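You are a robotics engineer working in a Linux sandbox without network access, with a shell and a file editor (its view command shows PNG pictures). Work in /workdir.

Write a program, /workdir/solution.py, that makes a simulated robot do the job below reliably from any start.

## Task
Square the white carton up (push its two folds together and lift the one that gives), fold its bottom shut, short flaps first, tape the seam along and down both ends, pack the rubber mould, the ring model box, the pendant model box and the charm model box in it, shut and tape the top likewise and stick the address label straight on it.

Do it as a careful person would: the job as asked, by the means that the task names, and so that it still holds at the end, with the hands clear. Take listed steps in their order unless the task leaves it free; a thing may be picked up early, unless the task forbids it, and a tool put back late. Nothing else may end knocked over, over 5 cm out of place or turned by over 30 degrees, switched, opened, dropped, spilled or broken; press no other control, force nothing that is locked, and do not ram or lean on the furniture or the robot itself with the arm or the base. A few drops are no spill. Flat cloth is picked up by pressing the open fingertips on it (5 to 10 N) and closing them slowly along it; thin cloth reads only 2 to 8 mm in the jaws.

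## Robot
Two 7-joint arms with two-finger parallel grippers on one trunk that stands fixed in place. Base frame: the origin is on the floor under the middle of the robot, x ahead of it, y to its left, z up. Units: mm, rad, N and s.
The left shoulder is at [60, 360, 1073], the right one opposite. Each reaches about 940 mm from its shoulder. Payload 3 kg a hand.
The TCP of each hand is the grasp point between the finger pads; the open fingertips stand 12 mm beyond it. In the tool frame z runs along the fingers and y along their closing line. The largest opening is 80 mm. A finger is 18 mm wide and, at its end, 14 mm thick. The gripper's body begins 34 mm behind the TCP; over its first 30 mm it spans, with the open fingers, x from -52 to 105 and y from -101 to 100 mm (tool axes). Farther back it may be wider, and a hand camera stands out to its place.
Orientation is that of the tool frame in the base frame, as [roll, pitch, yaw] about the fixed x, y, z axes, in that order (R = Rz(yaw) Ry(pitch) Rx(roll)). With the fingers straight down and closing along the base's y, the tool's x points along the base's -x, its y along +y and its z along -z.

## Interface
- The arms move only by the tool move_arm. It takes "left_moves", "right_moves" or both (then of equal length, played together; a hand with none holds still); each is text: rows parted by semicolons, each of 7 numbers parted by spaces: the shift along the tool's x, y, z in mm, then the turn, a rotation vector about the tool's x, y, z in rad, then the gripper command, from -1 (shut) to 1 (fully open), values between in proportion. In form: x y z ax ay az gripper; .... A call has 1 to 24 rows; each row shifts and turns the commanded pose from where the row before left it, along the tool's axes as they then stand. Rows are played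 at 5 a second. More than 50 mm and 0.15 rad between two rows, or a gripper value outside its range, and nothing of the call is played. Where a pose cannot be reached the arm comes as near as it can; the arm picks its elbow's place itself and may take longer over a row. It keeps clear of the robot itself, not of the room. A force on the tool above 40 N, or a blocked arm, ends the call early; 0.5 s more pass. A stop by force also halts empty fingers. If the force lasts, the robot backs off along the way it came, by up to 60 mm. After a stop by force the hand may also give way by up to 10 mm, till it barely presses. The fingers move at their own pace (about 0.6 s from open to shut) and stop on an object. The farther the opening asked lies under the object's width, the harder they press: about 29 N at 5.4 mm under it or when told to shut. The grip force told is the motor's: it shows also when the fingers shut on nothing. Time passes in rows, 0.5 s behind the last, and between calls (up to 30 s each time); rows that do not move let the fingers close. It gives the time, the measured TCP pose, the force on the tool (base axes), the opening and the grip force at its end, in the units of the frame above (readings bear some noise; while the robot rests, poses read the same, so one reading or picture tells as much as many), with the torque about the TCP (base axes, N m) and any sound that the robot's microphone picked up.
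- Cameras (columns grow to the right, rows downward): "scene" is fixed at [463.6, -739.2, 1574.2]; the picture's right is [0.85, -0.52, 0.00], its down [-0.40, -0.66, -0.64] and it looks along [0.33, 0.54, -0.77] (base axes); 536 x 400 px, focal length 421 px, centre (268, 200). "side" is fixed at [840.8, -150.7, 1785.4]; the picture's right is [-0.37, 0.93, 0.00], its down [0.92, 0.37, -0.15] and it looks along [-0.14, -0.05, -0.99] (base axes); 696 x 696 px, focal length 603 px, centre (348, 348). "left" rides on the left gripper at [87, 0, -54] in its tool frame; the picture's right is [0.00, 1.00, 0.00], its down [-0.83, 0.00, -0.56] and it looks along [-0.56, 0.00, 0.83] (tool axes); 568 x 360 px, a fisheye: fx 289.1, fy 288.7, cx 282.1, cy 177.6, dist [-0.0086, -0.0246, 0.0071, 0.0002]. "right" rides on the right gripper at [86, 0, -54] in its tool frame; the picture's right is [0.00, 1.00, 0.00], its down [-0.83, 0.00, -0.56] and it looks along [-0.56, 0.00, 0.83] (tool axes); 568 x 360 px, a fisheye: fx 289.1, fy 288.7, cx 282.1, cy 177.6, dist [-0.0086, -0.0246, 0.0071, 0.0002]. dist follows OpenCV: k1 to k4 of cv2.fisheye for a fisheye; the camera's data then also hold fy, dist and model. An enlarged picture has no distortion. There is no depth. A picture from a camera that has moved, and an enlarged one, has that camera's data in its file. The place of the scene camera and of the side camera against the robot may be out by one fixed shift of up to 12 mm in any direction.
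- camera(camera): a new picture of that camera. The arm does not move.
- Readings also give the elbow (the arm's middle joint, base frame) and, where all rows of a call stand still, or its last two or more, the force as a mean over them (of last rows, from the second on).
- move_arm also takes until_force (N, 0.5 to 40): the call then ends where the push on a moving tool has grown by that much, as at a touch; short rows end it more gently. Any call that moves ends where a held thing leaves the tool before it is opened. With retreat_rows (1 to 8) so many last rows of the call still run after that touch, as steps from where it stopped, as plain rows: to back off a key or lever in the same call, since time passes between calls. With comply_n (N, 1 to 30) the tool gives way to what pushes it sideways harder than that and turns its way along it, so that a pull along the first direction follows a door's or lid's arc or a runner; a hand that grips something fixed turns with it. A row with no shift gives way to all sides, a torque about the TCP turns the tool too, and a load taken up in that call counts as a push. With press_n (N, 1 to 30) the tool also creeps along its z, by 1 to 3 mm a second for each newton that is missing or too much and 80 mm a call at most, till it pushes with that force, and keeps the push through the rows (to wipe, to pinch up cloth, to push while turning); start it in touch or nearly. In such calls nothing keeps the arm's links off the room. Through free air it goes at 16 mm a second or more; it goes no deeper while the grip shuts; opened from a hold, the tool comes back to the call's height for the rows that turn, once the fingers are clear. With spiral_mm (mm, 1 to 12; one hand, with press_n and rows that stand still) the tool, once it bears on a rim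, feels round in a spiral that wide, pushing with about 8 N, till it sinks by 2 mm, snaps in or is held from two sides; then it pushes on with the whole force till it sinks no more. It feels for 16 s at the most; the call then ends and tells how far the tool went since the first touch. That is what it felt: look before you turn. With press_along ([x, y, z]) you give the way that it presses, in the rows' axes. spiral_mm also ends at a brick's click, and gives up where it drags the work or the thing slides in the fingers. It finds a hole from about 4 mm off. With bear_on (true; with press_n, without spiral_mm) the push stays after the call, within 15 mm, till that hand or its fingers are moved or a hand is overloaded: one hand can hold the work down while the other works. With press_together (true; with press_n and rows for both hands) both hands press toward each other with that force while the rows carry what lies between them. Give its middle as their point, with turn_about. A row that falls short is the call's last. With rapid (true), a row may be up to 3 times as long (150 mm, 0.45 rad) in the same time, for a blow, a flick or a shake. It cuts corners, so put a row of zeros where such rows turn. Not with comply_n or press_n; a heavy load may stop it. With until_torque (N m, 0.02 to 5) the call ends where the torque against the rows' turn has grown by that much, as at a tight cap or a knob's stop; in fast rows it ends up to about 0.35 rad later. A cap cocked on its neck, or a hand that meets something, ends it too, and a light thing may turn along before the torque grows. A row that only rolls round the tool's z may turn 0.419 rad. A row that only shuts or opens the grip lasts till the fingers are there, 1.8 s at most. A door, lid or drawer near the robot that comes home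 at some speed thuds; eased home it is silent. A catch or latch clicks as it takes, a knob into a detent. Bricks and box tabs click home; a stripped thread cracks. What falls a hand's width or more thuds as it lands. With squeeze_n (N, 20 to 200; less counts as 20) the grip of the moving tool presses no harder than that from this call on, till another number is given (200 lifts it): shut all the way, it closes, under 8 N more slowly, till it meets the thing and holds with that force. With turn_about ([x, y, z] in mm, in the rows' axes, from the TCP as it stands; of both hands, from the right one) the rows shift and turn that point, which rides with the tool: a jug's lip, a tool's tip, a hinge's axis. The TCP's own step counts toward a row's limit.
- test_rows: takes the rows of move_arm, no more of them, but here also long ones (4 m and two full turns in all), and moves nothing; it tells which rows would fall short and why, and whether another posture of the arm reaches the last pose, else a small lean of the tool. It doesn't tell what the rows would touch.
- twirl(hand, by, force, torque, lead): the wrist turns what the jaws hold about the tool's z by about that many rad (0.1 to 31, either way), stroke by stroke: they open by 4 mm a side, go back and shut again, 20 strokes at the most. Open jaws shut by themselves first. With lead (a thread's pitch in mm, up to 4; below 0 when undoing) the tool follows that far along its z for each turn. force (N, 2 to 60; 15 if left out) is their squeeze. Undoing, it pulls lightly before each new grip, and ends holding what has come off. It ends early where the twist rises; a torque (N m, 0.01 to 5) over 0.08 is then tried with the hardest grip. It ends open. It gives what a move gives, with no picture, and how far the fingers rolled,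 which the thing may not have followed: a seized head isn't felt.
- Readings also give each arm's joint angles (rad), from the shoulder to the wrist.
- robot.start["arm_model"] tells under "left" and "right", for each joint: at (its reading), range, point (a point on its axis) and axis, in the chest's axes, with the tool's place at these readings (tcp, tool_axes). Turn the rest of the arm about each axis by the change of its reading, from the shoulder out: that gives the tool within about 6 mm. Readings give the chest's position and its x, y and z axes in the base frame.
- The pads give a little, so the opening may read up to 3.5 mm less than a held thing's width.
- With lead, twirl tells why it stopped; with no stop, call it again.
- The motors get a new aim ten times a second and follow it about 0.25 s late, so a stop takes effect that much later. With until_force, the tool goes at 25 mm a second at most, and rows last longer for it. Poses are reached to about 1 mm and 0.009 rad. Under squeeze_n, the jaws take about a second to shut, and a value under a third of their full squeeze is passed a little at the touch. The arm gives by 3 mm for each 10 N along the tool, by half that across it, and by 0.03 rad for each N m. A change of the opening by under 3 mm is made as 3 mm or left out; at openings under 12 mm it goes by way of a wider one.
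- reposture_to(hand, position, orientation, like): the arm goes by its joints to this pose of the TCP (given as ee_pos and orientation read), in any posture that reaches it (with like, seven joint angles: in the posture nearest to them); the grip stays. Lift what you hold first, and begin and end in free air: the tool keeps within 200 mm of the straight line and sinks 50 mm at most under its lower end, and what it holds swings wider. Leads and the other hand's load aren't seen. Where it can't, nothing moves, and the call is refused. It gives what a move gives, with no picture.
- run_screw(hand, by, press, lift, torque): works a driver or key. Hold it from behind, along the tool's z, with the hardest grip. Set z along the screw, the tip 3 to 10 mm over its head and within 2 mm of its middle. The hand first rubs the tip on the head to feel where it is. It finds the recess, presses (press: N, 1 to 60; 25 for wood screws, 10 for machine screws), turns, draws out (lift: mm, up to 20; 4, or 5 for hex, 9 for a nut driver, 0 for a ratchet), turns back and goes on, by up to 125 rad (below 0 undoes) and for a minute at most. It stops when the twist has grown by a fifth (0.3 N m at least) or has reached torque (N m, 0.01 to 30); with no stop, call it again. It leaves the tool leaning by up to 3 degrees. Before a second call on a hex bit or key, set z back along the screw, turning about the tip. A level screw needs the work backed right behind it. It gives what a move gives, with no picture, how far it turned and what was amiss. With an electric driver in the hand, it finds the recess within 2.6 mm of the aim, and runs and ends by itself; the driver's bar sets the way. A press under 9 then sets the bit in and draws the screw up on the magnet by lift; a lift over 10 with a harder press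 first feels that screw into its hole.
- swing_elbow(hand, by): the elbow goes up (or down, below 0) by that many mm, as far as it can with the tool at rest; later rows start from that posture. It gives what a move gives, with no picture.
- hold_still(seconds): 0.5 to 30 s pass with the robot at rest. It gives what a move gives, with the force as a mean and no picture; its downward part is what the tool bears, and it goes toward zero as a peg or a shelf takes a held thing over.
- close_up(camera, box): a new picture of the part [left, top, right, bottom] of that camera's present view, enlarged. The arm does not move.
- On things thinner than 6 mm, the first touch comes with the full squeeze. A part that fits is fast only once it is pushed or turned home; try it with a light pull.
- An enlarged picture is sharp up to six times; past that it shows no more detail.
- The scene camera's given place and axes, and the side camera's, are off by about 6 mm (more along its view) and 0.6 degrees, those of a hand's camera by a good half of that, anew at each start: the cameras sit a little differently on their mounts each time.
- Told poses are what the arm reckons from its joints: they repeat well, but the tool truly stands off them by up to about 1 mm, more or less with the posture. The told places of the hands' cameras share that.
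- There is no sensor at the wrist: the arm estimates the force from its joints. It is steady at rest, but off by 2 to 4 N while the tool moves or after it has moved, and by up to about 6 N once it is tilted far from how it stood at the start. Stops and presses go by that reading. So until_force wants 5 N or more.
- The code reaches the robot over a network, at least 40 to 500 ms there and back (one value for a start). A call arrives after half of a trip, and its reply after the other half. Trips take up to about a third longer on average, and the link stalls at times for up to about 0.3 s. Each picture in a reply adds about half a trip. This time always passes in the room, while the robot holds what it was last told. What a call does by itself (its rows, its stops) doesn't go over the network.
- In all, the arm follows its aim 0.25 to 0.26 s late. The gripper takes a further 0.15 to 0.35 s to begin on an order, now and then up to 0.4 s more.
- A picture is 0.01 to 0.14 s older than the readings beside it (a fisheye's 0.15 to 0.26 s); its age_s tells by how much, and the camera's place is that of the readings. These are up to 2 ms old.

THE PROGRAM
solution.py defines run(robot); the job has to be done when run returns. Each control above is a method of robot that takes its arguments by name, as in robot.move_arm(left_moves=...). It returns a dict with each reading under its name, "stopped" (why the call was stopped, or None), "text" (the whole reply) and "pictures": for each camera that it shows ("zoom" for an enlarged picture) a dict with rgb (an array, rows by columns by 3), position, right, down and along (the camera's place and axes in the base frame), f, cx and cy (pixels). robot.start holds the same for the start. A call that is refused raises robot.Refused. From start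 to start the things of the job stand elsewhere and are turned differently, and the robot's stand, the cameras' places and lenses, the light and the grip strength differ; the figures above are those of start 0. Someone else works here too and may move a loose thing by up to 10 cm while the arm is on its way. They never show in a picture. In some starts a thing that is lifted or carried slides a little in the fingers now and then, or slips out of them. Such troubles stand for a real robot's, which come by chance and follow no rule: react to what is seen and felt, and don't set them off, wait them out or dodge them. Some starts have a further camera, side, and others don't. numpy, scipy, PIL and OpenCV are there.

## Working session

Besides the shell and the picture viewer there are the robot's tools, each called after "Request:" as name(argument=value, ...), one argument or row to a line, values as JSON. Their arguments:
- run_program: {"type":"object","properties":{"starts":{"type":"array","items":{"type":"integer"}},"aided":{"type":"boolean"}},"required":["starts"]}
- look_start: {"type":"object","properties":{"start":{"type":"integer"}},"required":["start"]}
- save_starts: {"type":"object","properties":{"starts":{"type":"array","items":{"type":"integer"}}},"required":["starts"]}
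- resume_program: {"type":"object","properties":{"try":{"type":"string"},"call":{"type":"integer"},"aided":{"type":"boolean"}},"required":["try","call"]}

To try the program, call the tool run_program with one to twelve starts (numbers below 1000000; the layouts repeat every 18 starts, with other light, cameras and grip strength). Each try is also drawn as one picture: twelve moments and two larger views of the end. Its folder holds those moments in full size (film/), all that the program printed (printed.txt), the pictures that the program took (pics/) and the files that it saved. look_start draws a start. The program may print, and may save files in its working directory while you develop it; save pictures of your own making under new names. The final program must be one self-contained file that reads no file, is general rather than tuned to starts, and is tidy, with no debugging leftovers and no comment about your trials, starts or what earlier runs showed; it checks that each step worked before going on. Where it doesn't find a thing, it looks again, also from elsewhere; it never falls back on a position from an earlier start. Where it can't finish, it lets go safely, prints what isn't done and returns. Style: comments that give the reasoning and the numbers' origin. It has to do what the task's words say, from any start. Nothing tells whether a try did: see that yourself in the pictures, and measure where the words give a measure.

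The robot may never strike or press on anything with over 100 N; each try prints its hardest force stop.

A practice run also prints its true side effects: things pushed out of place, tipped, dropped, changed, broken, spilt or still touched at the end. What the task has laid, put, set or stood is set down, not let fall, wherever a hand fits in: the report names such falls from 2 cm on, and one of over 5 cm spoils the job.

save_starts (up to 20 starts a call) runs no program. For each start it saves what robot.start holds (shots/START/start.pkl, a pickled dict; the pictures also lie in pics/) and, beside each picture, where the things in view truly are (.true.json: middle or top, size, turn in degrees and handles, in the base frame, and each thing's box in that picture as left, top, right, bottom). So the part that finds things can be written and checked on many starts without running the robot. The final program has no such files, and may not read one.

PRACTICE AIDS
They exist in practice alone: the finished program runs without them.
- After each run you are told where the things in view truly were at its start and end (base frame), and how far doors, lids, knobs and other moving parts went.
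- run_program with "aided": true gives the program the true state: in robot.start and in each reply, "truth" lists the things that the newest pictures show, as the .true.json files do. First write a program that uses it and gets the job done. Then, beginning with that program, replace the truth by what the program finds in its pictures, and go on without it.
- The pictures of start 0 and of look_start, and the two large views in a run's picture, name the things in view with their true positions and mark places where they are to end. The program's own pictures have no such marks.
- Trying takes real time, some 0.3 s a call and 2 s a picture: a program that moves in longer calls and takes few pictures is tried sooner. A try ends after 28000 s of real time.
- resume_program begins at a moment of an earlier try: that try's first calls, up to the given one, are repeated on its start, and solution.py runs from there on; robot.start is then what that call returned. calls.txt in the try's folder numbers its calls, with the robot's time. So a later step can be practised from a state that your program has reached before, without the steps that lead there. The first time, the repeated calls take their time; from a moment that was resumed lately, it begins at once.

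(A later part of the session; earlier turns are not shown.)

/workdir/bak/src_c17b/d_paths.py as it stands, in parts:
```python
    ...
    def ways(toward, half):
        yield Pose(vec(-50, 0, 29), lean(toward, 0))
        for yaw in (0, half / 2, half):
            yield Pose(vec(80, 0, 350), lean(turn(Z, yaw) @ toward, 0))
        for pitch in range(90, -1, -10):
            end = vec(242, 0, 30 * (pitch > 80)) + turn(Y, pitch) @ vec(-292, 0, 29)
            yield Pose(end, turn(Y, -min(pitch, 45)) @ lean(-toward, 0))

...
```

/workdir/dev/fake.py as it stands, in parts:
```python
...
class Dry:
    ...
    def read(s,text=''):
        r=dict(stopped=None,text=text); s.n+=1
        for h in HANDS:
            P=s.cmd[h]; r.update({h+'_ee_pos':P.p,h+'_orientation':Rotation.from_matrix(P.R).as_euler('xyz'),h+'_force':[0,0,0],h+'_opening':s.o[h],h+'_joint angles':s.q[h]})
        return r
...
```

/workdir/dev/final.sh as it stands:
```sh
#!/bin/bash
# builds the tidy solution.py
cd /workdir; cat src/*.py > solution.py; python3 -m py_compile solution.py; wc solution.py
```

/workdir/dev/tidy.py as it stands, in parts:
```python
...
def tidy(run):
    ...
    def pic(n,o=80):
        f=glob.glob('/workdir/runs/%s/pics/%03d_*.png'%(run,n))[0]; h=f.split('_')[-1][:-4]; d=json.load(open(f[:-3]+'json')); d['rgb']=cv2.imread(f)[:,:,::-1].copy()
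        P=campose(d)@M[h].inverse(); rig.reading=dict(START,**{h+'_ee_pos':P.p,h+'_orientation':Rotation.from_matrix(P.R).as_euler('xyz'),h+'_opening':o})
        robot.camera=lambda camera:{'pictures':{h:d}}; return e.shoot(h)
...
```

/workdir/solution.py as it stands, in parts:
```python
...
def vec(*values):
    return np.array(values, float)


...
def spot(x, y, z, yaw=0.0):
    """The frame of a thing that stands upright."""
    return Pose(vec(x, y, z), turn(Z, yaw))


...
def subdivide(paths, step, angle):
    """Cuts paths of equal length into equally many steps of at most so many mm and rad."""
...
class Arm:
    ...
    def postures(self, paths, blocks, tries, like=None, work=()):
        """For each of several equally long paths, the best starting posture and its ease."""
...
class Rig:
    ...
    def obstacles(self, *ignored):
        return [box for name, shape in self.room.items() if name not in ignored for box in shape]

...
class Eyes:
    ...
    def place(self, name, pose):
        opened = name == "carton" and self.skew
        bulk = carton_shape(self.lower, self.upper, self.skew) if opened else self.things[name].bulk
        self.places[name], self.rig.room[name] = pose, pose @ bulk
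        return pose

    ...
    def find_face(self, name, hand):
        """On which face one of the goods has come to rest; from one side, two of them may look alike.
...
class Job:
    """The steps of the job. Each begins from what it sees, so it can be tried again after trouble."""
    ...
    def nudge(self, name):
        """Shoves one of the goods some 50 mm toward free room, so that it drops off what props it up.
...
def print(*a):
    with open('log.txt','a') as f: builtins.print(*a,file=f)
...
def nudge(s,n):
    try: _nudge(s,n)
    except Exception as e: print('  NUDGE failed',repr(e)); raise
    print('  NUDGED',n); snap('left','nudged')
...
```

```bash
cd /workdir; dev/final.sh; awk 'length > 120' solution.py; nproc; for r in 119 120 121 122 123 124 125 126 127 128 129; do echo "run $r: $(ls -d runs/${r}_* 2>/dev/null | wc -l) starts; $(stat -c %y runs/${r}_*/printed.txt 2>/dev/null | cut -c12-19 | sort | tr '\n' ' ')"; done; cat tmp/n.py; cat dev/tidy.py; sed -n 40,75p src/g_job.py; sed -n 195,250p src/g_job.py
```

```text
  2424  15927 121920 solution.py
2
run 119: 6 starts; 19:53:39 19:53:40 19:53:41 19:53:41 19:53:57 19:53:58 
run 120: 8 starts; 20:50:44 20:52:47 20:54:25 20:55:45 20:55:51 20:56:50 20:58:22 21:24:52 
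run 121: 2 starts; 21:32:01 21:32:02 
run 122: 6 starts; 21:53:49 21:53:49 21:53:49 21:53:49 21:54:01 21:54:01 
run 123: 2 starts; 22:33:14 22:33:14 
run 124: 8 starts; 23:08:22 23:16:27 23:17:12 23:17:47 23:19:39 23:22:27 23:24:41 23:24:43 
run 125: 6 starts; 23:29:10 23:29:11 23:29:11 23:29:11 23:29:23 23:29:24 
run 126: 8 starts; 00:35:22 00:36:59 00:40:36 00:40:38 00:40:53 00:41:05 00:41:14 00:42:23 
run 127: 8 starts; 00:57:52 01:03:00 01:19:51 01:20:29 01:20:56 01:22:33 01:23:10 01:24:15 
run 128: 0 starts; 
run 129: 4 starts; 02:30:43 02:30:44 02:30:44 02:30:44 
exec(open('/workdir/dev/tidy.py').read())
import sys
def near(run,a,b,true):
    out=[]
    for f in sorted(glob.glob('runs/%s/pics/*_left.json'%run)):
        n=int(f.split('/')[-1].split('_')[0]); d=json.load(open(f))
        if a<n<b: out.append((n,norm(vec(*d['position'])-true)))
    return out
for run,true,prop,pp,a,b in (('129_start169',vec(623,-56,770),'pendant model box',spot(629,-94,740,4),150,172),('129_start172',vec(479,-172,773),'ring model box',spot(466,-212,740,71),130,152),('127_start169',vec(649,-101,770),'pendant model box',spot(596,-93,740,-18),186,195)):
    e=tidy(run); name='rubber mould'; N=[n for n,d in near(run,a,b,true) if 285<d<325][:2]; print(run,N)
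    it=iter(N); e.look=lambda *a:e.pic(next(it)); e.lifted.add(name); e.place(name,spot(true[0]+8,true[1]-12,740,20)); e.place(prop,pp)
    print(' face',e.find_face(name,'left'),e.places[name].p,true)
    job=Job.__new__(Job); job.rig,job.eyes=e.rig,e; e.rig.grip=lambda *a:0; e.find=lambda *a:0; e.rig.go=lambda *a,**k:False
    def travel(h,*ways):
        ease=e.rig.arms[h].postures(subdivide(ways,25,.08),e.rig.obstacles(),24)[1]
        for w,x in zip(ways,ease): print('  ',w[1].p.round(),w[3].p.round(),round(x,2))
        return ways[0]
    e.rig.travel=travel; job.nudge(name)
"""rebuilds Eyes from the pictures of a tidy run: e=tidy('108_start113'); p=e.pic(1044)"""
import json
exec(open('/workdir/dev/off.py').read())
def tidy(run):
    robot=Fake(); rig=Rig(robot); e=Eyes(rig)
    def campose(d): return Pose(vec(*d['position']),Rotation.from_matrix(np.column_stack([d[k] for k in('right','down','along')])).as_matrix())
    M={h:rig.pose(h).inverse()@campose(START['pictures'][h]) for h in HANDS}
    rig.other_arm=lambda h:np.zeros((1,0,4))
    def pic(n,o=80):
        f=glob.glob('/workdir/runs/%s/pics/%03d_*.png'%(run,n))[0]; h=f.split('_')[-1][:-4]; d=json.load(open(f[:-3]+'json')); d['rgb']=cv2.imread(f)[:,:,::-1].copy()
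        P=campose(d)@M[h].inverse(); rig.reading=dict(START,**{h+'_ee_pos':P.p,h+'_orientation':Rotation.from_matrix(P.R).as_euler('xyz'),h+'_opening':o})
        robot.camera=lambda camera:{'pictures':{h:d}}; return e.shoot(h)
    N=sorted({int(f.split('/')[-1].split('_')[0]) for f in glob.glob('/workdir/runs/%s/pics/*.png'%run)})[1:9]
    e.look_round=lambda h:[pic(n) for n in (N[:4] if h=='left' else N[4:])]
    rig.park=rig.shift=lambda *a,**k:0; rig.travel=lambda h,*p:p[0]; rig.touch=lambda *a:Pose(vec(0,0,752.5))
    e.survey(); e.pic=pic; return e
        return self.eyes.places["carton"]

    def loose(self):
        return [name for name in GOODS if name not in self.used]

    # ------------------------------------------------------------ keeping track

    def review(self):
        """Looks at all the things again, as they may have been moved or have slipped from a hand."""
        eyes = self.eyes
        for name in THINGS:
            if name in self.loose() and name not in self.rig.room and eyes.sees_packed(name):
                self.used.append(name)
            if name not in self.used:
                hand = "right" if name in ("carton", "gun") else "left"
                self.rig.park(OTHER[hand])
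                # What the carton hides just now is sought again when its turn comes.
                with suppress(*[Trouble] * (name != "carton")):
                    eyes.find(name, hand, [])
        for name in self.loose() * 2:
            with suppress(Trouble):
                if name in eyes.lifted and name in self.rig.room and not eyes.find_face(name, "left"):
                    self.nudge(name)

    def confirm(self, pictures):
        """Measures the carton afresh; the work planned only holds if it is about where it was."""
        expected = self.carton
        seen = self.eyes.recognise("carton", pictures)
        check(seen and close(expected, seen, 25, 8), "the carton is not as expected")
        return pictures

    def take_stand(self, paths, opening):
        """Brings hands to the starts of their paths on the carton, the nearer one first."""
        for hand in sorted(paths, key=lambda hand: norm(self.rig.aim[hand].p - self.carton.p)):
            self.rig.grip(hand, opening)
            self.rig.travel(hand, self.carton @ sparse(paths[hand]))
        for _ in range(4):
            rig.grip(hand, opening)
            grasp = self.hover(hand, name, grasps)
            size = eyes.things[name].size
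            if not rig.go(hand, eyes.places[name] @ grasp, until_force=7):
                eyes.lifted.add(name)
                rig.grip(hand, 0, squeeze_n=squeeze)
                if abs(rig.opening(hand) - size @ np.abs(grasp.R[:, 1]).round()) < 7:
                    if name in GOODS and on_edge(size) and grasp.R[2, 0] < -0.5:
                        eyes.things[name], grasp = GOODS[name], laid_flat(size, grasp)
                    self.held[hand], rig.load[hand] = (name, grasp), filled(grasp.inverse() @ eyes.things[name].bulk)
                    del rig.room[name]
                    rig.shift(hand, 130 * Z, step=25)
                    return grasp
                rig.grip(hand, opening)
            rig.shift(hand, 130 * Z)
        raise Trouble("the %s could not be picked up" % name)

    def let_go(self, hand):
        self.rig.grip(hand, min(self.rig.opening(hand) + 14, 80))
        self.rig.load[hand] = None
        self.eyes.lifted.discard(self.held.pop(hand)[0])

    def put(self, hand, name, grasp, places):
        """Stands the held thing at the best of some places on the bench."""
        rig = self.rig
        pose = rig.travel(hand, *[[place @ grasp + z * Z for z in (110, 0)] for place in places])[1]
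        rig.go(hand, pose + 40 * Z, step=25)
        rig.touch(hand, -55 * Z, 5)
        self.let_go(hand)
        self.eyes.place(name, pose @ grasp.inverse())
        rig.shift(hand, 60 * Z)
        rig.jaws[hand] = 80
        rig.go(hand, before(pose))
        self.eyes.find(name, hand, [self.eyes.shoot(hand)])

    def nudge(self, name):
        """Shoves one of the goods some 50 mm toward free room, so that it drops off what props it up."""
        rig, eyes, place = self.rig, self.eyes, self.eyes.places[name]
        lines = [place @ spot(0, 0, 0, yaw) @ spot(0, aside, 0) for yaw in range(0, 360, 15) for aside in (-15, 0, 15)]
        ways, goals = [line @ shoving() for line in lines], np.array([line @ vec(55, 0, 25) for line in lines])
        hand, others = vec(*HAND_BALLS[:-4], (0, 0, 0, 10)), rig.obstacles("bench", name)
        room = clearance(carried(*stacked(sum(ways, [])), hand), others).reshape(len(ways), -1).min(1)
        room = np.min([room, distances(goals, others) - 12, goals[:, 0] - eyes.front - 45], axis=0)
        ways = [ways[i] for i in np.argsort(-room)[:6] if room[i] > 0]
        check(ways, "the %s is hemmed in" % name)
        rig.grip("left", 0)
        way = rig.travel("left", *ways)
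        met = rig.go("left", way[1:-1], step=6, until_force=10)
        rig.go("left", rig.aim["left"] + 100 * Z if met else way[-1])
        rig.grip("left", 80)
        eyes.place(name, place + (way[3].p - way[2].p))
        eyes.find(name, "left", [])

    def set_aside(self, name, swept, hand_over=False):
        """Moves one of the goods out of the way of some balls, and before it any that hem it in.
```

```bash
cd /workdir; sed -n 190,225p src/e_eyes.py; sed -n 322,346p src/e_eyes.py; sed -n 225,345p src/b_arm.py; ls runs/127_start169/pics | sed -n 185,200p
```

```text
            return self.measure_fallen_gun(pictures)
        known = self.things[name]

        def guesses():
            if name in self.places:
                yield known, spot(*self.places[name].p[:2], self.top, self.places[name].yaw)
            for thing in RESTS[name] if name in self.lifted else [known]:
                for guess in self.candidates(name, thing, pictures):
                    yield thing, self.facing(name, guess, pictures)
                    if name in GOODS:
                        yield thing, guess @ spot(0, 0, 0, 70)

        def fits():
            for thing, guess in guesses():
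                pose, share = thing.locate(guess, pictures, rise)
                # The label's red band is too narrow to tell its ends apart before the fit.
                yield (thing, self.facing(name, pose, pictures) if name == "feeder" else pose), share

        found = best_fit(fits(), 0.6, 0.2 * (name in GOODS and name in self.lifted))    # it may be propped up
        if found:
            self.things[name], place = found
            self.heights[name] = place.p[2]
            # The cameras' places are least sure along their view, so that is the way to the bench.
            view = np.mean([unit(place.p - picture.pose.p) for picture in pictures], axis=0)
            return self.place(name, place + view * (self.top - place.p[2]) / view[2])

    def candidates(self, name, thing, pictures):
        """Where a thing may be, going by its colour. What has fallen may lie on or before the white things."""
        white = ["carton", "leaflet"] * (name in self.lifted)
        others = np.reshape(self.rig.obstacles(name, "bench", "neighbours", *white), (-1, 8, 3))
        return search(thing.shape, [picture.without(others) for picture in pictures], thing.colour, self.top,
                      self.rig.obstacles(name), ["bench", "dark"] + ["white"] * bool(white))

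    def measure_fallen_gun(self, pictures):
        """The gun may lie any way up. Both handle and roll have to show; at 400 mm each has 2000 pixels or more."""
        guesses = [handle @ Pose(0 * Z, turn(Z, yaw) @ turn(X, roll)) @ Pose(-29 * Z)
            place = place or self.recognise(name, self.look_round(each))
        if not place:
            raise Trouble("the %s was not found" % name)
        return place

    def find_face(self, name, hand):
        """On which face one of the goods has come to rest; from one side, two of them may look alike.

        Tells whether it rests on any: then nine tenths of its edges fit, if it is propped up seven at most.
        """
        place = self.places[name]
        pictures = [self.look(hand, place.p, yaw, 320, angle) for yaw, angle in ((0, 5), (-60, 35))]
        self.things[name], pose, share = max(((thing, *thing.locate(place @ spot(0, 0, 0, yaw), pictures, 2))
                                              for thing in RESTS[name] for yaw in (0, 90)), key=lambda each: each[2])
        points = place @ np.insert(np.dstack(np.mgrid[-70:71:2, -70:71:2]), 2, 25, axis=2)
        body = points[shown(pictures, points, GOODS[name].colour) > 0.7]
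        if share > 0.78:
            self.lifted.discard(name)
        elif len(body):     # the fit is no guide then, but where both pictures show its colour is
            pose = Pose(body.mean(0), pose.R)
        self.place(name, spot(*pose.p[:2], self.top, pose.yaw))
        return share > 0.78

    def free_spots(self, near, margin, swept=()):
        """Points well within the bench's edges with so much room round them, the nearest first."""
        """Jaws that snap onto a hard thing may jolt the arm into a stop, so they get a second go."""
        if opening != self.jaws[hand]:
            self.jaws[hand], pose = opening, self.aim[hand]
            try:
                self.go(hand, pose, **options)
            except Trouble:
                self.go(hand, pose, **options)

    def other_arm(self, hand):
        other = OTHER[hand]
        return self.arms[other].balls(self.joints(other)[None], self.load[other])

    def gaps(self, hand, q):
        """For postures q, the room to spare from each thing; the robot wants 50 mm between its arms."""
        mine, theirs = self.arms[hand].balls(q, self.load[hand]), self.other_arm(hand)

        def between(a, b):
            a, b = a[:, :, None], b[:, None]
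            return (norm(a[..., :3] - b[..., :3]) - a[..., 3] - b[..., 3]).min((1, 2))

        return np.array([*(clearance(mine, shape) for shape in self.room.values()), between(mine, theirs) - 50,
                         between(mine[:, :-12], mine[:, -4:]) - 20, clearance(mine[:, :-12], self.trunk)])

    def routes(self, hand, goal):
        """Joint paths to a posture, straight or by way of one other, best first.

        A good one keeps 50 mm from each thing, or about as much from it as its ends do.
        """
        arm, here = self.arms[hand], self.joints(hand)
        wanted = np.minimum(50, self.gaps(hand, np.array([here, goal])).min(1) - 5)
        spread = np.linspace(0, 0.9, 120)[:, None] * np.random.default_rng(0).normal(size=(120, 7))
        vias = np.clip((here + goal) / 2 + spread, arm.low + 0.1, arm.high - 0.1)
        ways = np.hstack([np.linspace(here, vias, 16, axis=1), np.linspace(vias, goal, 16, axis=1)])
        found = []
        for i in range(len(ways)) if self.load[hand] is None else np.argsort(self.hazard(hand, ways)):
            gaps, route = self.gaps(hand, ways[i]).min(1), [here, vias[i], goal] if i else [here, goal]
            lack = max(wanted - gaps) + 100 * (vias[i, 3] < 0.7)        # a stretched elbow is the last resort
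            if lack <= 0:
                yield route
            elif gaps.min() > min(15, *wanted):
                found.append((lack, route))
        yield from (route for _, route in sorted(found, key=lambda each: each[0])[:8])

    def hazard(self, hand, ways):
        """A load is best carried low, over the bench and not far: each way's length times the drop below it."""
        p, R = self.arms[hand].forward(ways.reshape(-1, 7))[:2]
        middle = (p + R @ self.load[hand][:, :3].mean(0)).reshape(len(ways), -1, 3)
        bench = self.room["bench"][0]
        drop = middle[..., 2] - bench[:, 2].max() * (middle[..., 0] > bench[:, 0].min() + 40)
        return (norm(np.diff(middle, axis=1)) * drop[:, 1:]).sum(1)

    def travel(self, hand, *paths, beside=()):
        """Goes through free air to the start of a path, in the posture that suits the path.

        Of several paths, the earlier the better, it takes one that comes easy; gives that path.
        The posture leaves room for the other hand at the poses beside.
        """
        here = self.joints(hand)
        q, ease = self.arms[hand].postures(subdivide(paths, 25, 0.08), self.obstacles() + room_for(beside),
                                           max(24, 96 // len(paths)), here)
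        ease = np.minimum(ease, self.gaps(hand, q).min(0) / 100)
        if ease.max() <= 0:
            raise Trouble("the %s arm cannot reach its work" % hand)
        score = np.minimum(ease, 0.3) - 0.02 * norm(q - here) - np.linspace(0, 0.2, len(paths))
        best = np.where(ease > 0, score, -np.inf).argmax()
        self.assume(hand, q[best])
        self.go(hand, paths[best][0])
        return paths[best]

    def assume(self, hand, goal):
        for _ in range(4):
            for route in self.routes(hand, goal):
                # The robot plans long joint moves by itself, in wide swings; hops of at most
                # 0.8 rad go straight, so they stay on the route that was checked.
                hops = [q for a, b in zip(route, route[1:])
                        for q in np.linspace(a, b, int(np.abs(b - a).max() / 0.8) + 2)[1:]]
                done = 0
                while done < len(hops) and self.hop(hand, hops[done]):
                    done += 1
                if done == len(hops):
                    return
                if done:
                    break
        self.arms[hand].refused.append(goal)
        raise Trouble("the %s arm found no free way" % hand)

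    def hop(self, hand, q):
        p, R = self.arms[hand].forward(q[None])[:2]
        try:
            self.note(self.robot.reposture_to(
                hand=hand, position=p[0].tolist(), like=q.tolist(),
                orientation=Rotation.from_matrix(R[0]).as_euler("xyz").tolist()))
        except self.robot.Refused:
            return False
        self.aim[hand] = self.pose(hand)
        if self.reading["stopped"]:
            raise Trouble(self.reading["stopped"])
        return True

    def park(self, hand):
        """Takes a hand up and aside, out of the other's way and view."""
        aside = Pose(vec(420, self.arms[hand].side * 500 - 120, 1180), lean(X, 0))
        if norm(self.aim[hand].p - aside.p) > 10:
            self.travel(hand, [aside])


476_left.json
476_left.png
479_left.json
479_left.png
482_left.json
482_left.png
488_left.json
488_left.png
493_left.json
493_left.png
497_left.json
497_left.png
501_left.json
501_left.png
505_left.json
505_left.png
```

```bash
cd /workdir; cat > tmp/n2.py <<'P'
exec(open('/workdir/dev/tidy.py').read())
run,true,prop,pp,N='127_start169',vec(649,-101,770),'pendant model box',spot(596,-93,740,-18),(189,193)
e=tidy(run); name='rubber mould'
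it=iter(N); e.look=lambda *a:e.pic(next(it)); e.lifted.add(name); e.place(name,spot(true[0]+8,true[1]-12,740,20)); e.place(prop,pp)
print(' face',e.find_face(name,'left'),e.places[name].p,true)
job=Job.__new__(Job); job.rig,job.eyes=e.rig,e; e.rig.grip=lambda *a:0; e.find=lambda *a:0; e.rig.go=lambda *a,**k:False
def travel(h,*ways):
    ease=e.rig.arms[h].postures(subdivide(ways,25,.08),e.rig.obstacles(),24)[1]
    for w,x in zip(ways,ease): print('  ',w[1].p.round(),w[3].p.round(),round(x,2))
    return ways[0]
e.rig.travel=travel; job.nudge(name); print(e.places[name].p)
P
head -c 600 dev/off.py; echo; time timeout 50 python3 tmp/n2.py; cp -r src bak/src_c22; cp solution.py bak/solution_c22.py; grep -c "CK=" solution.py
```

```text
import glob,pickle,time
exec(''.join(open(f).read() for f in sorted(glob.glob('/workdir/src/*.py'))))
np.set_printoptions(suppress=True,linewidth=200,precision=2)
START=pickle.load(open('/workdir/shots/13/start.pkl','rb'))
ARMS={h:Arm(START,h) for h in HANDS}
TABLE=boxes((365,1200,-1500,1500,0,740))[0]
def rate(h,paths,tries=48,blocks=None):
    return ARMS[h].postures(subdivide(paths,50,.2),blocks or [TABLE],tries)
SURV=(0,2,3,5,6,7,9,10,12,14)
def truth(s):
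    import json
    T={t['name']:t for f in glob.glob(f'/workdir/shots/{s%18}/pics/*.true.json') for t in json.load(open(f))['things']}

 face False [ 650.83 -101.37  740.  ] [ 649. -101.  770.]
   [687. -39. 773.] [ 661. -119.  773.] 0.4
   [ 643. -174.  773.] [669. -93. 773.] -1.0
   [ 662. -173.  773.] [667. -88. 773.] -1.0
   [670. -31. 773.] [ 665. -116.  773.] 0.32
   [702. -50. 773.] [ 656. -121.  773.] 0.3
   [ 625. -169.  773.] [671. -98. 773.] -0.04
[ 638.45 -139.41  740.  ]
0
real	0m11.537s
user	0m11.633s
sys	0m0.678s
```

Request:
run_program(
  starts=[177,178,179,180,181],
)

```text
start 177: the program ran to its end; ended at 1019 s after 561 calls; force stops 0; side effects: none; picture: runs/130_start177/film.png
truly, at the start (base frame, mm): white carton middle [738.0, -282.0, 742.0], turned -111.0 degrees; rubber mould middle [702.0, -53.0, 750.0], turned -41.0 degrees; white carton inside top [699.0, -267.0, 818.0], turned -111.0 degrees; ring model box middle [623.0, 54.0, 758.0], turned 133.0 degrees; pendant model box middle [736.0, 78.0, 755.0], turned 118.0 degrees; charm model box middle [681.0, 209.0, 755.0], turned -141.0 degrees; address label middle [856.0, 33.0, 815.0], turned -87.0 degrees; white carton front bottom flap middle [658.0, -251.0, 742.0], turned to 0.0 degrees (shut 90.0, open 0.0); white carton back bottom flap middle [604.0, -391.0, 751.0], turned to 0.0 degrees (shut 90.0, open 0.0); white carton left bottom flap middle [672.0, -225.0, 748.0], turned to 0.0 degrees (shut 90.0, open 0.0); white carton right bottom flap middle [597.0, -421.0, 744.0], turned to -0.0 degrees (shut 90.0, open 0.0); white carton back wall middle [685.0, -422.0, 751.0], turned to 178.0 degrees (shut 90.0, open 0.0); white carton left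 wall middle [749.0, -254.0, 748.0], turned to 2.0 degrees (shut 90.0, open 0.0); white carton right wall middle [674.0, -451.0, 744.0], turned to 2.0 degrees (shut 90.0, open 0.0); white carton left top flap middle [826.0, -283.0, 748.0], turned to 0.0 degrees (shut 90.0, open 0.0); white carton front top flap middle [819.0, -313.0, 742.0], turned to 0.0 degrees (shut 90.0, open 0.0)
truly, at the end (base frame, mm): white carton middle [631.0, -343.0, 790.0], turned 144.0 degrees; rubber mould middle [697.0, -251.0, 754.0], turned 144.0 degrees; white carton inside top [676.0, -281.0, 748.0], turned 144.0 degrees; ring model box middle [620.0, 274.0, 758.0], turned 90.0 degrees; pendant model box middle [819.0, 150.0, 755.0], turned 118.0 degrees; charm model box middle [681.0, 209.0, 755.0], turned -141.0 degrees; address label middle [856.0, 33.0, 815.0], turned -87.0 degrees
truly, parts that move: white carton front bottom flap turns from 90 (shut) to 0 (open) degrees: 0 at the start, -1.7 to 90.3 on the way, 90.1 at the end; white carton back bottom flap turns from 90 (shut) to 0 (open) degrees: 0 at the start, -1.5 to 90.3 on the way, 90.2 at the end; white carton left bottom flap turns from 90 (shut) to 0 (open) degrees: 0 at the start, 0 to 107.8 on the way, 89.9 at the end; white carton right bottom flap turns from 90 (shut) to 0 (open) degrees: -0 at the start, -0 to 107.3 on the way, 89.9 at the end; white carton back wall turns from 90 (shut) to 0 (open) degrees: 178 at the start, 82 to 178 on the way, 91.9 at the end; white carton left wall turns from 90 (shut) to 0 (open) degrees: 2 at the start, 2 to 98 on the way, 88.1 at the end; white carton right wall turns from 90 (shut) to 0 (open) degrees: 2 at the start, 2 to 98 on the way, 88.1 at the end; white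 carton left top flap turns from 90 (shut) to 0 (open) degrees: 0 at the start, 0 to 0 on the way, 0 at the end
Trouble: there is no room to grasp the ring model box
Trouble: the right arm did not reach its pose
Trouble: the right arm did not reach its pose
Trouble: the right arm did not reach its pose
Trouble: the right arm did not reach its pose
Trouble: the right arm did not reach its pose
Trouble: the right arm did not reach its pose
Trouble: the right arm did not reach its pose
Trouble: the right arm did not reach its pose
Not done: pack the ring model box; pack the pendant model box; pack the charm model box; fold the top shut; tape the top; stick the label on; put the tape gun back

start 178: the program ran to its end; ended at 1688 s after 900 calls; force stops 0; side effects: none; picture: runs/130_start178/film.png
truly, at the start (base frame, mm): white carton middle [653.0, -148.0, 742.0], turned -98.0 degrees; rubber mould middle [626.0, 67.0, 750.0], turned -31.0 degrees; white carton inside top [611.0, -142.0, 818.0], turned -98.0 degrees; ring model box middle [531.0, 49.0, 758.0], turned -2.0 degrees; pendant model box middle [580.0, 242.0, 755.0], turned 57.0 degrees; charm model box middle [487.0, 177.0, 755.0], turned 126.0 degrees; address label middle [744.0, 157.0, 815.0], turned -95.0 degrees; white carton back wall middle [632.0, -296.0, 751.0], turned to 178.0 degrees (shut 90.0, open 0.0); white carton back bottom flap middle [546.0, -284.0, 751.0], turned to 0.0 degrees (shut 90.0, open 0.0); white carton right wall middle [628.0, -326.0, 744.0], turned to 2.0 degrees (shut 90.0, open 0.0); white carton right bottom flap middle [546.0, -314.0, 744.0], turned to -0.0 degrees (shut 90.0, open 0.0); white carton back top flap middle [717.0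, -308.0, 751.0], turned to 0.0 degrees (shut 90.0, open 0.0); white carton right top flap middle [709.0, -338.0, 744.0], turned to -0.0 degrees (shut 90.0, open 0.0); white carton front bottom flap middle [568.0, -135.0, 742.0], turned to 0.0 degrees (shut 90.0, open 0.0); label feeder middle [770.0, 154.0, 777.0], turned -95.0 degrees; white carton left wall middle [657.0, -118.0, 748.0], turned to 2.0 degrees (shut 90.0, open 0.0)
truly, at the end (base frame, mm): white carton middle [595.0, -182.0, 790.0], turned 144.0 degrees; rubber mould middle [664.0, -87.0, 754.0], turned 145.0 degrees; white carton inside top [640.0, -120.0, 748.0], turned 144.0 degrees; ring model box middle [612.0, -153.0, 762.0], turned 145.0 degrees; pendant model box middle [658.0, -89.0, 779.0], turned -126.0 degrees; charm model box middle [617.0, -150.0, 795.0], turned -126.0 degrees; address label middle [656.0, -89.0, 840.0], turned -125.0 degrees
truly, parts that move: white carton back wall turns from 90 (shut) to 0 (open) degrees: 178 at the start, 79.5 to 178 on the way, 91 at the end; white carton back bottom flap turns from 90 (shut) to 0 (open) degrees: 0 at the start, -1.5 to 90.3 on the way, 89.9 at the end; white carton right wall turns from 90 (shut) to 0 (open) degrees: 2 at the start, 2 to 100.5 on the way, 89 at the end; white carton right bottom flap turns from 90 (shut) to 0 (open) degrees: -0 at the start, -0 to 107.7 on the way, 89.7 at the end; white carton back top flap turns from 90 (shut) to 0 (open) degrees: 0 at the start, -1.1 to 90.3 on the way, 90.2 at the end; white carton right top flap turns from 90 (shut) to 0 (open) degrees: -0 at the start, -1.5 to 108 on the way, 89.9 at the end; white carton front bottom flap turns from 90 (shut) to 0 (open) degrees: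 0 at the start, -1.5 to 90.3 on the way, 89.9 at the end; white carton left wall turns from 90 (shut) to 0 (open) degrees: 2 at the start, 2 to 100.5 on the way, 89 at the end
Done.

start 179: the program ran to its end; ended at 1589 s after 934 calls; force stops 1, the hardest at 40 N; side effects: none; picture: runs/130_start179/film.png
truly, at the start (base frame, mm): white carton middle [654.0, -116.0, 742.0], turned -85.0 degrees; rubber mould middle [621.0, 177.0, 750.0], turned -73.0 degrees; white carton inside top [612.0, -120.0, 818.0], turned -85.0 degrees; ring model box middle [472.0, 141.0, 758.0], turned -6.0 degrees; pendant model box middle [503.0, 363.0, 755.0], turned 83.0 degrees; charm model box middle [641.0, 387.0, 755.0], turned 125.0 degrees; address label middle [775.0, 150.0, 815.0], turned -86.0 degrees; white carton front bottom flap middle [568.0, -124.0, 742.0], turned to 0.0 degrees (shut 90.0, open 0.0); white carton left bottom flap middle [569.0, -94.0, 748.0], turned to 0.0 degrees (shut 90.0, open 0.0); white carton back bottom flap middle [582.0, -273.0, 751.0], turned to 0.0 degrees (shut 90.0, open 0.0); white carton left wall middle [651.0, -86.0, 748.0], turned to 2.0 degrees (shut 90.0, open 0.0); white carton back wall middle [668.0, -265.0, 751.0], turned to 178.0 degrees (shut 90.0, open 0.0); white carton left top flap middle [733.0, -78.0, 748.0], turned to 0.0 degrees (shut 90.0, open 0.0); white carton front top flap middle [740.0, -108.0, 742.0], turned to 0.0 degrees (shut 90.0, open 0.0); white carton back top flap middle [754.0, -257.0, 751.0], turned to 0.0 degrees (shut 90.0, open 0.0); label feeder middle [801.0, 152.0, 777.0], turned -86.0 degrees
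truly, at the end (base frame, mm): white carton middle [656.0, -167.0, 790.0], turned 109.0 degrees; rubber mould middle [767.0, -128.0, 754.0], turned -71.0 degrees; white carton inside top [729.0, -142.0, 748.0], turned 109.0 degrees; ring model box middle [688.0, -156.0, 762.0], turned -72.0 degrees; pendant model box middle [762.0, -135.0, 779.0], turned -159.0 degrees; charm model box middle [693.0, -157.0, 795.0], turned 20.0 degrees; address label middle [756.0, -128.0, 840.0], turned -161.0 degrees
truly, parts that move: white carton front bottom flap turns from 90 (shut) to 0 (open) degrees: 0 at the start, -1.7 to 90.3 on the way, 90 at the end; white carton left bottom flap turns from 90 (shut) to 0 (open) degrees: 0 at the start, 0 to 109.5 on the way, 89.7 at the end; white carton back bottom flap turns from 90 (shut) to 0 (open) degrees: 0 at the start, -1.5 to 90.3 on the way, 90 at the end; white carton left wall turns from 90 (shut) to 0 (open) degrees: 2 at the start, 2 to 99.2 on the way, 88.9 at the end; white carton back wall turns from 90 (shut) to 0 (open) degrees: 178 at the start, 80.8 to 178 on the way, 91.1 at the end; white carton left top flap turns from 90 (shut) to 0 (open) degrees: 0 at the start, -3 to 106.5 on the way, 89.9 at the end; white carton front top flap turns from 90 (shut) to 0 (open) degrees: 0 at the start, -1.5 to 90.3 on the way, 90.2 at the end; white carton back top flap turns from 90 (shut) to 0 (open) degrees: 0 at the start, -1.3 to 90.3 on the way, 90.2 at the end
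Done.

start 180: the program ran to its end; ended at 1897 s after 1077 calls; force stops 0; side effects: none; picture: runs/130_start180/film.png
truly, at the start (base frame, mm): white carton middle [691.0, -287.0, 742.0], turned -70.0 degrees; rubber mould middle [670.0, 6.0, 750.0], turned 47.0 degrees; white carton inside top [652.0, -302.0, 818.0], turned -70.0 degrees; ring model box middle [591.0, -114.0, 758.0], turned 56.0 degrees; pendant model box middle [572.0, 30.0, 755.0], turned -119.0 degrees; charm model box middle [727.0, 161.0, 755.0], turned -25.0 degrees; address label middle [805.0, -32.0, 815.0], turned -98.0 degrees; white carton left bottom flap middle [604.0, -287.0, 748.0], turned to 0.0 degrees (shut 90.0, open 0.0); white carton front bottom flap middle [610.0, -317.0, 742.0], turned to 0.0 degrees (shut 90.0, open 0.0); white carton left wall middle [681.0, -259.0, 748.0], turned to 2.0 degrees (shut 90.0, open 0.0); white carton back bottom flap middle [662.0, -458.0, 751.0], turned to 0.0 degrees (shut 90.0, open 0.0); white carton right bottom flap middle [676.0, -485.0, 744.0], turned to -0.0 degrees (shut 90.0, open 0.0); white carton back wall middle [743.0, -428.0, 751.0], turned to 178.0 degrees (shut 90.0, open 0.0)
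truly, at the end (base frame, mm): white carton middle [596.0, -275.0, 790.0], turned 168.0 degrees; rubber mould middle [622.0, -164.0, 754.0], turned 168.0 degrees; white carton inside top [612.0, -200.0, 748.0], turned 168.0 degrees; ring model box middle [603.0, -240.0, 762.0], turned 79.0 degrees; pendant model box middle [619.0, -167.0, 779.0], turned -102.0 degrees; charm model box middle [602.0, -243.0, 795.0], turned 168.0 degrees; address label middle [622.0, -167.0, 840.0], turned -102.0 degrees
truly, parts that move: white carton left bottom flap turns from 90 (shut) to 0 (open) degrees: 0 at the start, 0 to 107.4 on the way, 89.7 at the end; white carton front bottom flap turns from 90 (shut) to 0 (open) degrees: 0 at the start, -1.5 to 90.3 on the way, 90 at the end; white carton left wall turns from 90 (shut) to 0 (open) degrees: 2 at the start, 2 to 100.7 on the way, 89.1 at the end; white carton back bottom flap turns from 90 (shut) to 0 (open) degrees: 0 at the start, -1.5 to 90.3 on the way, 90 at the end; white carton right bottom flap turns from 90 (shut) to 0 (open) degrees: -0 at the start, -0 to 108.9 on the way, 89.7 at the end; white carton back wall turns from 90 (shut) to 0 (open) degrees: 178 at the start, 79.3 to 178 on the way, 90.9 at the end; white carton left top flap turns from 90 (shut) to 0 (open) degrees: 0 at the start, -1.5 to 107.4 on the way, 89.9 at the end; white carton front top flap turns from 90 (shut) to 0 (open) degrees: 0 at the start, -2.1 to 90.3 on the way, 90.2 at the end
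Trouble: the bench has no room for the pendant model box
Trouble: stopped in row 6 (right hand): the held thing left the tool; the commanded pose is now the measured one
Done.

start 181: the program ran to its end; ended at 1789 s after 894 calls; force stops 0; side effects: none; picture: runs/130_start181/film.png
truly, at the start (base frame, mm): white carton middle [669.0, -246.0, 742.0], turned -101.0 degrees; rubber mould middle [746.0, 132.0, 750.0], turned 62.0 degrees; white carton inside top [628.0, -238.0, 818.0], turned -101.0 degrees; ring model box middle [506.0, -6.0, 758.0], turned -138.0 degrees; pendant model box middle [529.0, 130.0, 755.0], turned 177.0 degrees; charm model box middle [598.0, -23.0, 755.0], turned 115.0 degrees; address label middle [750.0, 8.0, 815.0], turned -99.0 degrees; white carton back bottom flap middle [556.0, -376.0, 751.0], turned to 0.0 degrees (shut 90.0, open 0.0); white carton back wall middle [640.0, -393.0, 751.0], turned to 178.0 degrees (shut 90.0, open 0.0); white carton back top flap middle [725.0, -410.0, 751.0], turned to 0.0 degrees (shut 90.0, open 0.0); white carton front bottom flap middle [585.0, -229.0, 742.0], turned to 0.0 degrees (shut 90.0, open 0.0); white carton left bottom flap middle [594.0, -200.0, 748.0], turned to 0.0 degrees (shut 90.0, open 0.0); white carton left wall middle [675.0, -216.0, 748.0], turned to 2.0 degrees (shut 90.0, open 0.0); red tape gun middle [702.0, -630.0, 769.0], turned 16.0 degrees; white carton front top flap middle [754.0, -263.0, 742.0], turned to 0.0 degrees (shut 90.0, open 0.0); white carton left top flap middle [756.0, -232.0, 748.0], turned to 0.0 degrees (shut 90.0, open 0.0)
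truly, at the end (base frame, mm): white carton middle [634.0, -259.0, 790.0], turned 121.0 degrees; rubber mould middle [735.0, -199.0, 754.0], turned 122.0 degrees; white carton inside top [700.0, -219.0, 748.0], turned 121.0 degrees; ring model box middle [664.0, -235.0, 762.0], turned 31.0 degrees; pendant model box middle [727.0, -199.0, 779.0], turned 31.0 degrees; charm model box middle [667.0, -236.0, 795.0], turned 31.0 degrees; address label middle [729.0, -198.0, 840.0], turned -149.0 degrees
truly, parts that move: white carton back bottom flap turns from 90 (shut) to 0 (open) degrees: 0 at the start, -1.5 to 90.3 on the way, 90 at the end; white carton back wall turns from 90 (shut) to 0 (open) degrees: 178 at the start, 80.3 to 178 on the way, 91.1 at the end; white carton back top flap turns from 90 (shut) to 0 (open) degrees: 0 at the start, -1.5 to 90.3 on the way, 90.2 at the end; white carton front bottom flap turns from 90 (shut) to 0 (open) degrees: 0 at the start, -1.7 to 90.3 on the way, 90 at the end; white carton left bottom flap turns from 90 (shut) to 0 (open) degrees: 0 at the start, 0 to 109.7 on the way, 89.7 at the end; white carton left wall turns from 90 (shut) to 0 (open) degrees: 2 at the start, 2 to 99.7 on the way, 88.9 at the end; white carton front top flap turns from 90 (shut) to 0 (open) degrees: 0 at the start, -1.4 to 90.3 on the way, 90.2 at the end; white carton left top flap turns from 90 (shut) to 0 (open) degrees: 0 at the start, 0 to 107.5 on the way, 89.9 at the end
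Done.
```

```bash
cd /workdir; tail -n 130 runs/130_start177/calls.txt | cut -c1-220; ls runs/130_start177/pics | tail -n 60 | grep png | tr '\n' ' '
```

```text
432 790.7 s reposture_to
433 792.6 s reposture_to
434 793.5 s move_arm
435 795.4 s reposture_to
436 797.2 s reposture_to
437 798.1 s move_arm
438 798.3 s camera
439 801.3 s reposture_to
440 803.0 s move_arm
441 803.2 s camera
442 806.1 s reposture_to
443 807.8 s move_arm
444 809.7 s reposture_to
445 811.5 s reposture_to
446 812.4 s move_arm
447 812.5 s camera
448 814.3 s reposture_to
449 815.1 s move_arm
450 815.3 s camera
451 816.8 s reposture_to
452 817.6 s move_arm
453 817.8 s camera
454 820.4 s reposture_to
455 821.3 s move_arm
456 821.5 s camera
457 823.2 s reposture_to
458 824.9 s move_arm
459 825.1 s camera
460 835.1 s reposture_to
461 836.9 s reposture_to
462 838.5 s move_arm
463 841.3 s reposture_to
464 842.9 s move_arm
465 843.1 s camera
466 845.3 s move_arm
467 846.5 s move_arm
468 848.0 s move_arm
469 849.0 s move_arm
470 853.2 s move_arm
471 854.6 s move_arm
472 856.1 s move_arm
473 856.3 s camera
474 859.0 s move_arm
475 860.7 s reposture_to
476 862.3 s reposture_to
477 863.2 s move_arm
478 865.9 s reposture_to
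479 868.1 s reposture_to
480 869.0 s move_arm
481 869.2 s camera
482 871.2 s move_arm
483 873.3 s move_arm
484 876.3 s move_arm
485 878.1 s move_arm
486 882.6 s reposture_to
487 884.0 s reposture_to
488 884.9 s move_arm
489 886.1 s move_arm
490 891.3 s move_arm
491 892.4 s move_arm
492 893.5 s move_arm
493 894.5 s move_arm
494 894.7 s camera
495 896.2 s move_arm
496 898.9 s reposture_to
497 900.8 s reposture_to
498 902.5 s move_arm
499 904.4 s reposture_to
500 906.2 s reposture_to
501 908.9 s reposture_to
502 910.7 s reposture_to
503 912.4 s move_arm
504 912.5 s camera
505 914.6 s move_arm
506 916.7 s move_arm
507 919.4 s move_arm
508 921.3 s move_arm
509 923.3 s reposture_to
510 925.0 s reposture_to
511 926.8 s reposture_to
512 928.8 s reposture_to
513 929.6 s move_arm
514 929.8 s camera
515 932.0 s reposture_to
516 933.8 s reposture_to
517 934.6 s move_arm
518 935.8 s move_arm
519 941.3 s move_arm
520 943.2 s move_arm
521 945.7 s move_arm
522 946.9 s move_arm
523 951.0 s move_arm
524 952.9 s reposture_to
525 954.9 s reposture_to
526 956.6 s reposture_to
527 957.5 s move_arm
528 957.6 s camera
529 960.5 s move_arm
530 962.7 s reposture_to
531 964.5 s reposture_to
532 966.3 s reposture_to
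533 967.8 s reposture_to
534 968.8 s move_arm
535 969.0 s camera
536 971.0 s move_arm
537 973.1 s move_arm
538 974.6 s move_arm
539 976.0 s reposture_to
540 976.9 s move_arm
541 977.1 s camera
542 980.0 s hold_still
543 983.3 s move_arm
544 986.0 s hold_still
545 987.2 s move_arm
546 989.9 s hold_still
547 991.0 s move_arm
548 993.7 s hold_still
549 994.7 s move_arm
550 997.4 s hold_still
551 998.5 s move_arm
552 1001.2 s hold_still
553 1002.3 s move_arm
554 1005.0 s hold_still
555 1006.1 s move_arm
556 1008.8 s hold_still
557 1009.9 s move_arm
558 1012.0 s reposture_to
559 1014.5 s reposture_to
560 1017.0 s reposture_to
561 1018.6 s move_arm
398_right.png 402_left.png 408_right.png 411_right.png 418_left.png 421_left.png 424_left.png 427_left.png 430_left.png 437_right.png 447_right.png 453_right.png 475_left.png 480_right.png 488_right.png 491_right.png 497_left.png 500_left.png 503_left.png 506_left.png 509_left.png 516_right.png 524_right.png 532_left.png 546_left.png 556_right.png 567_right.png 581_right.png 588_right.png 594_right.png 
```

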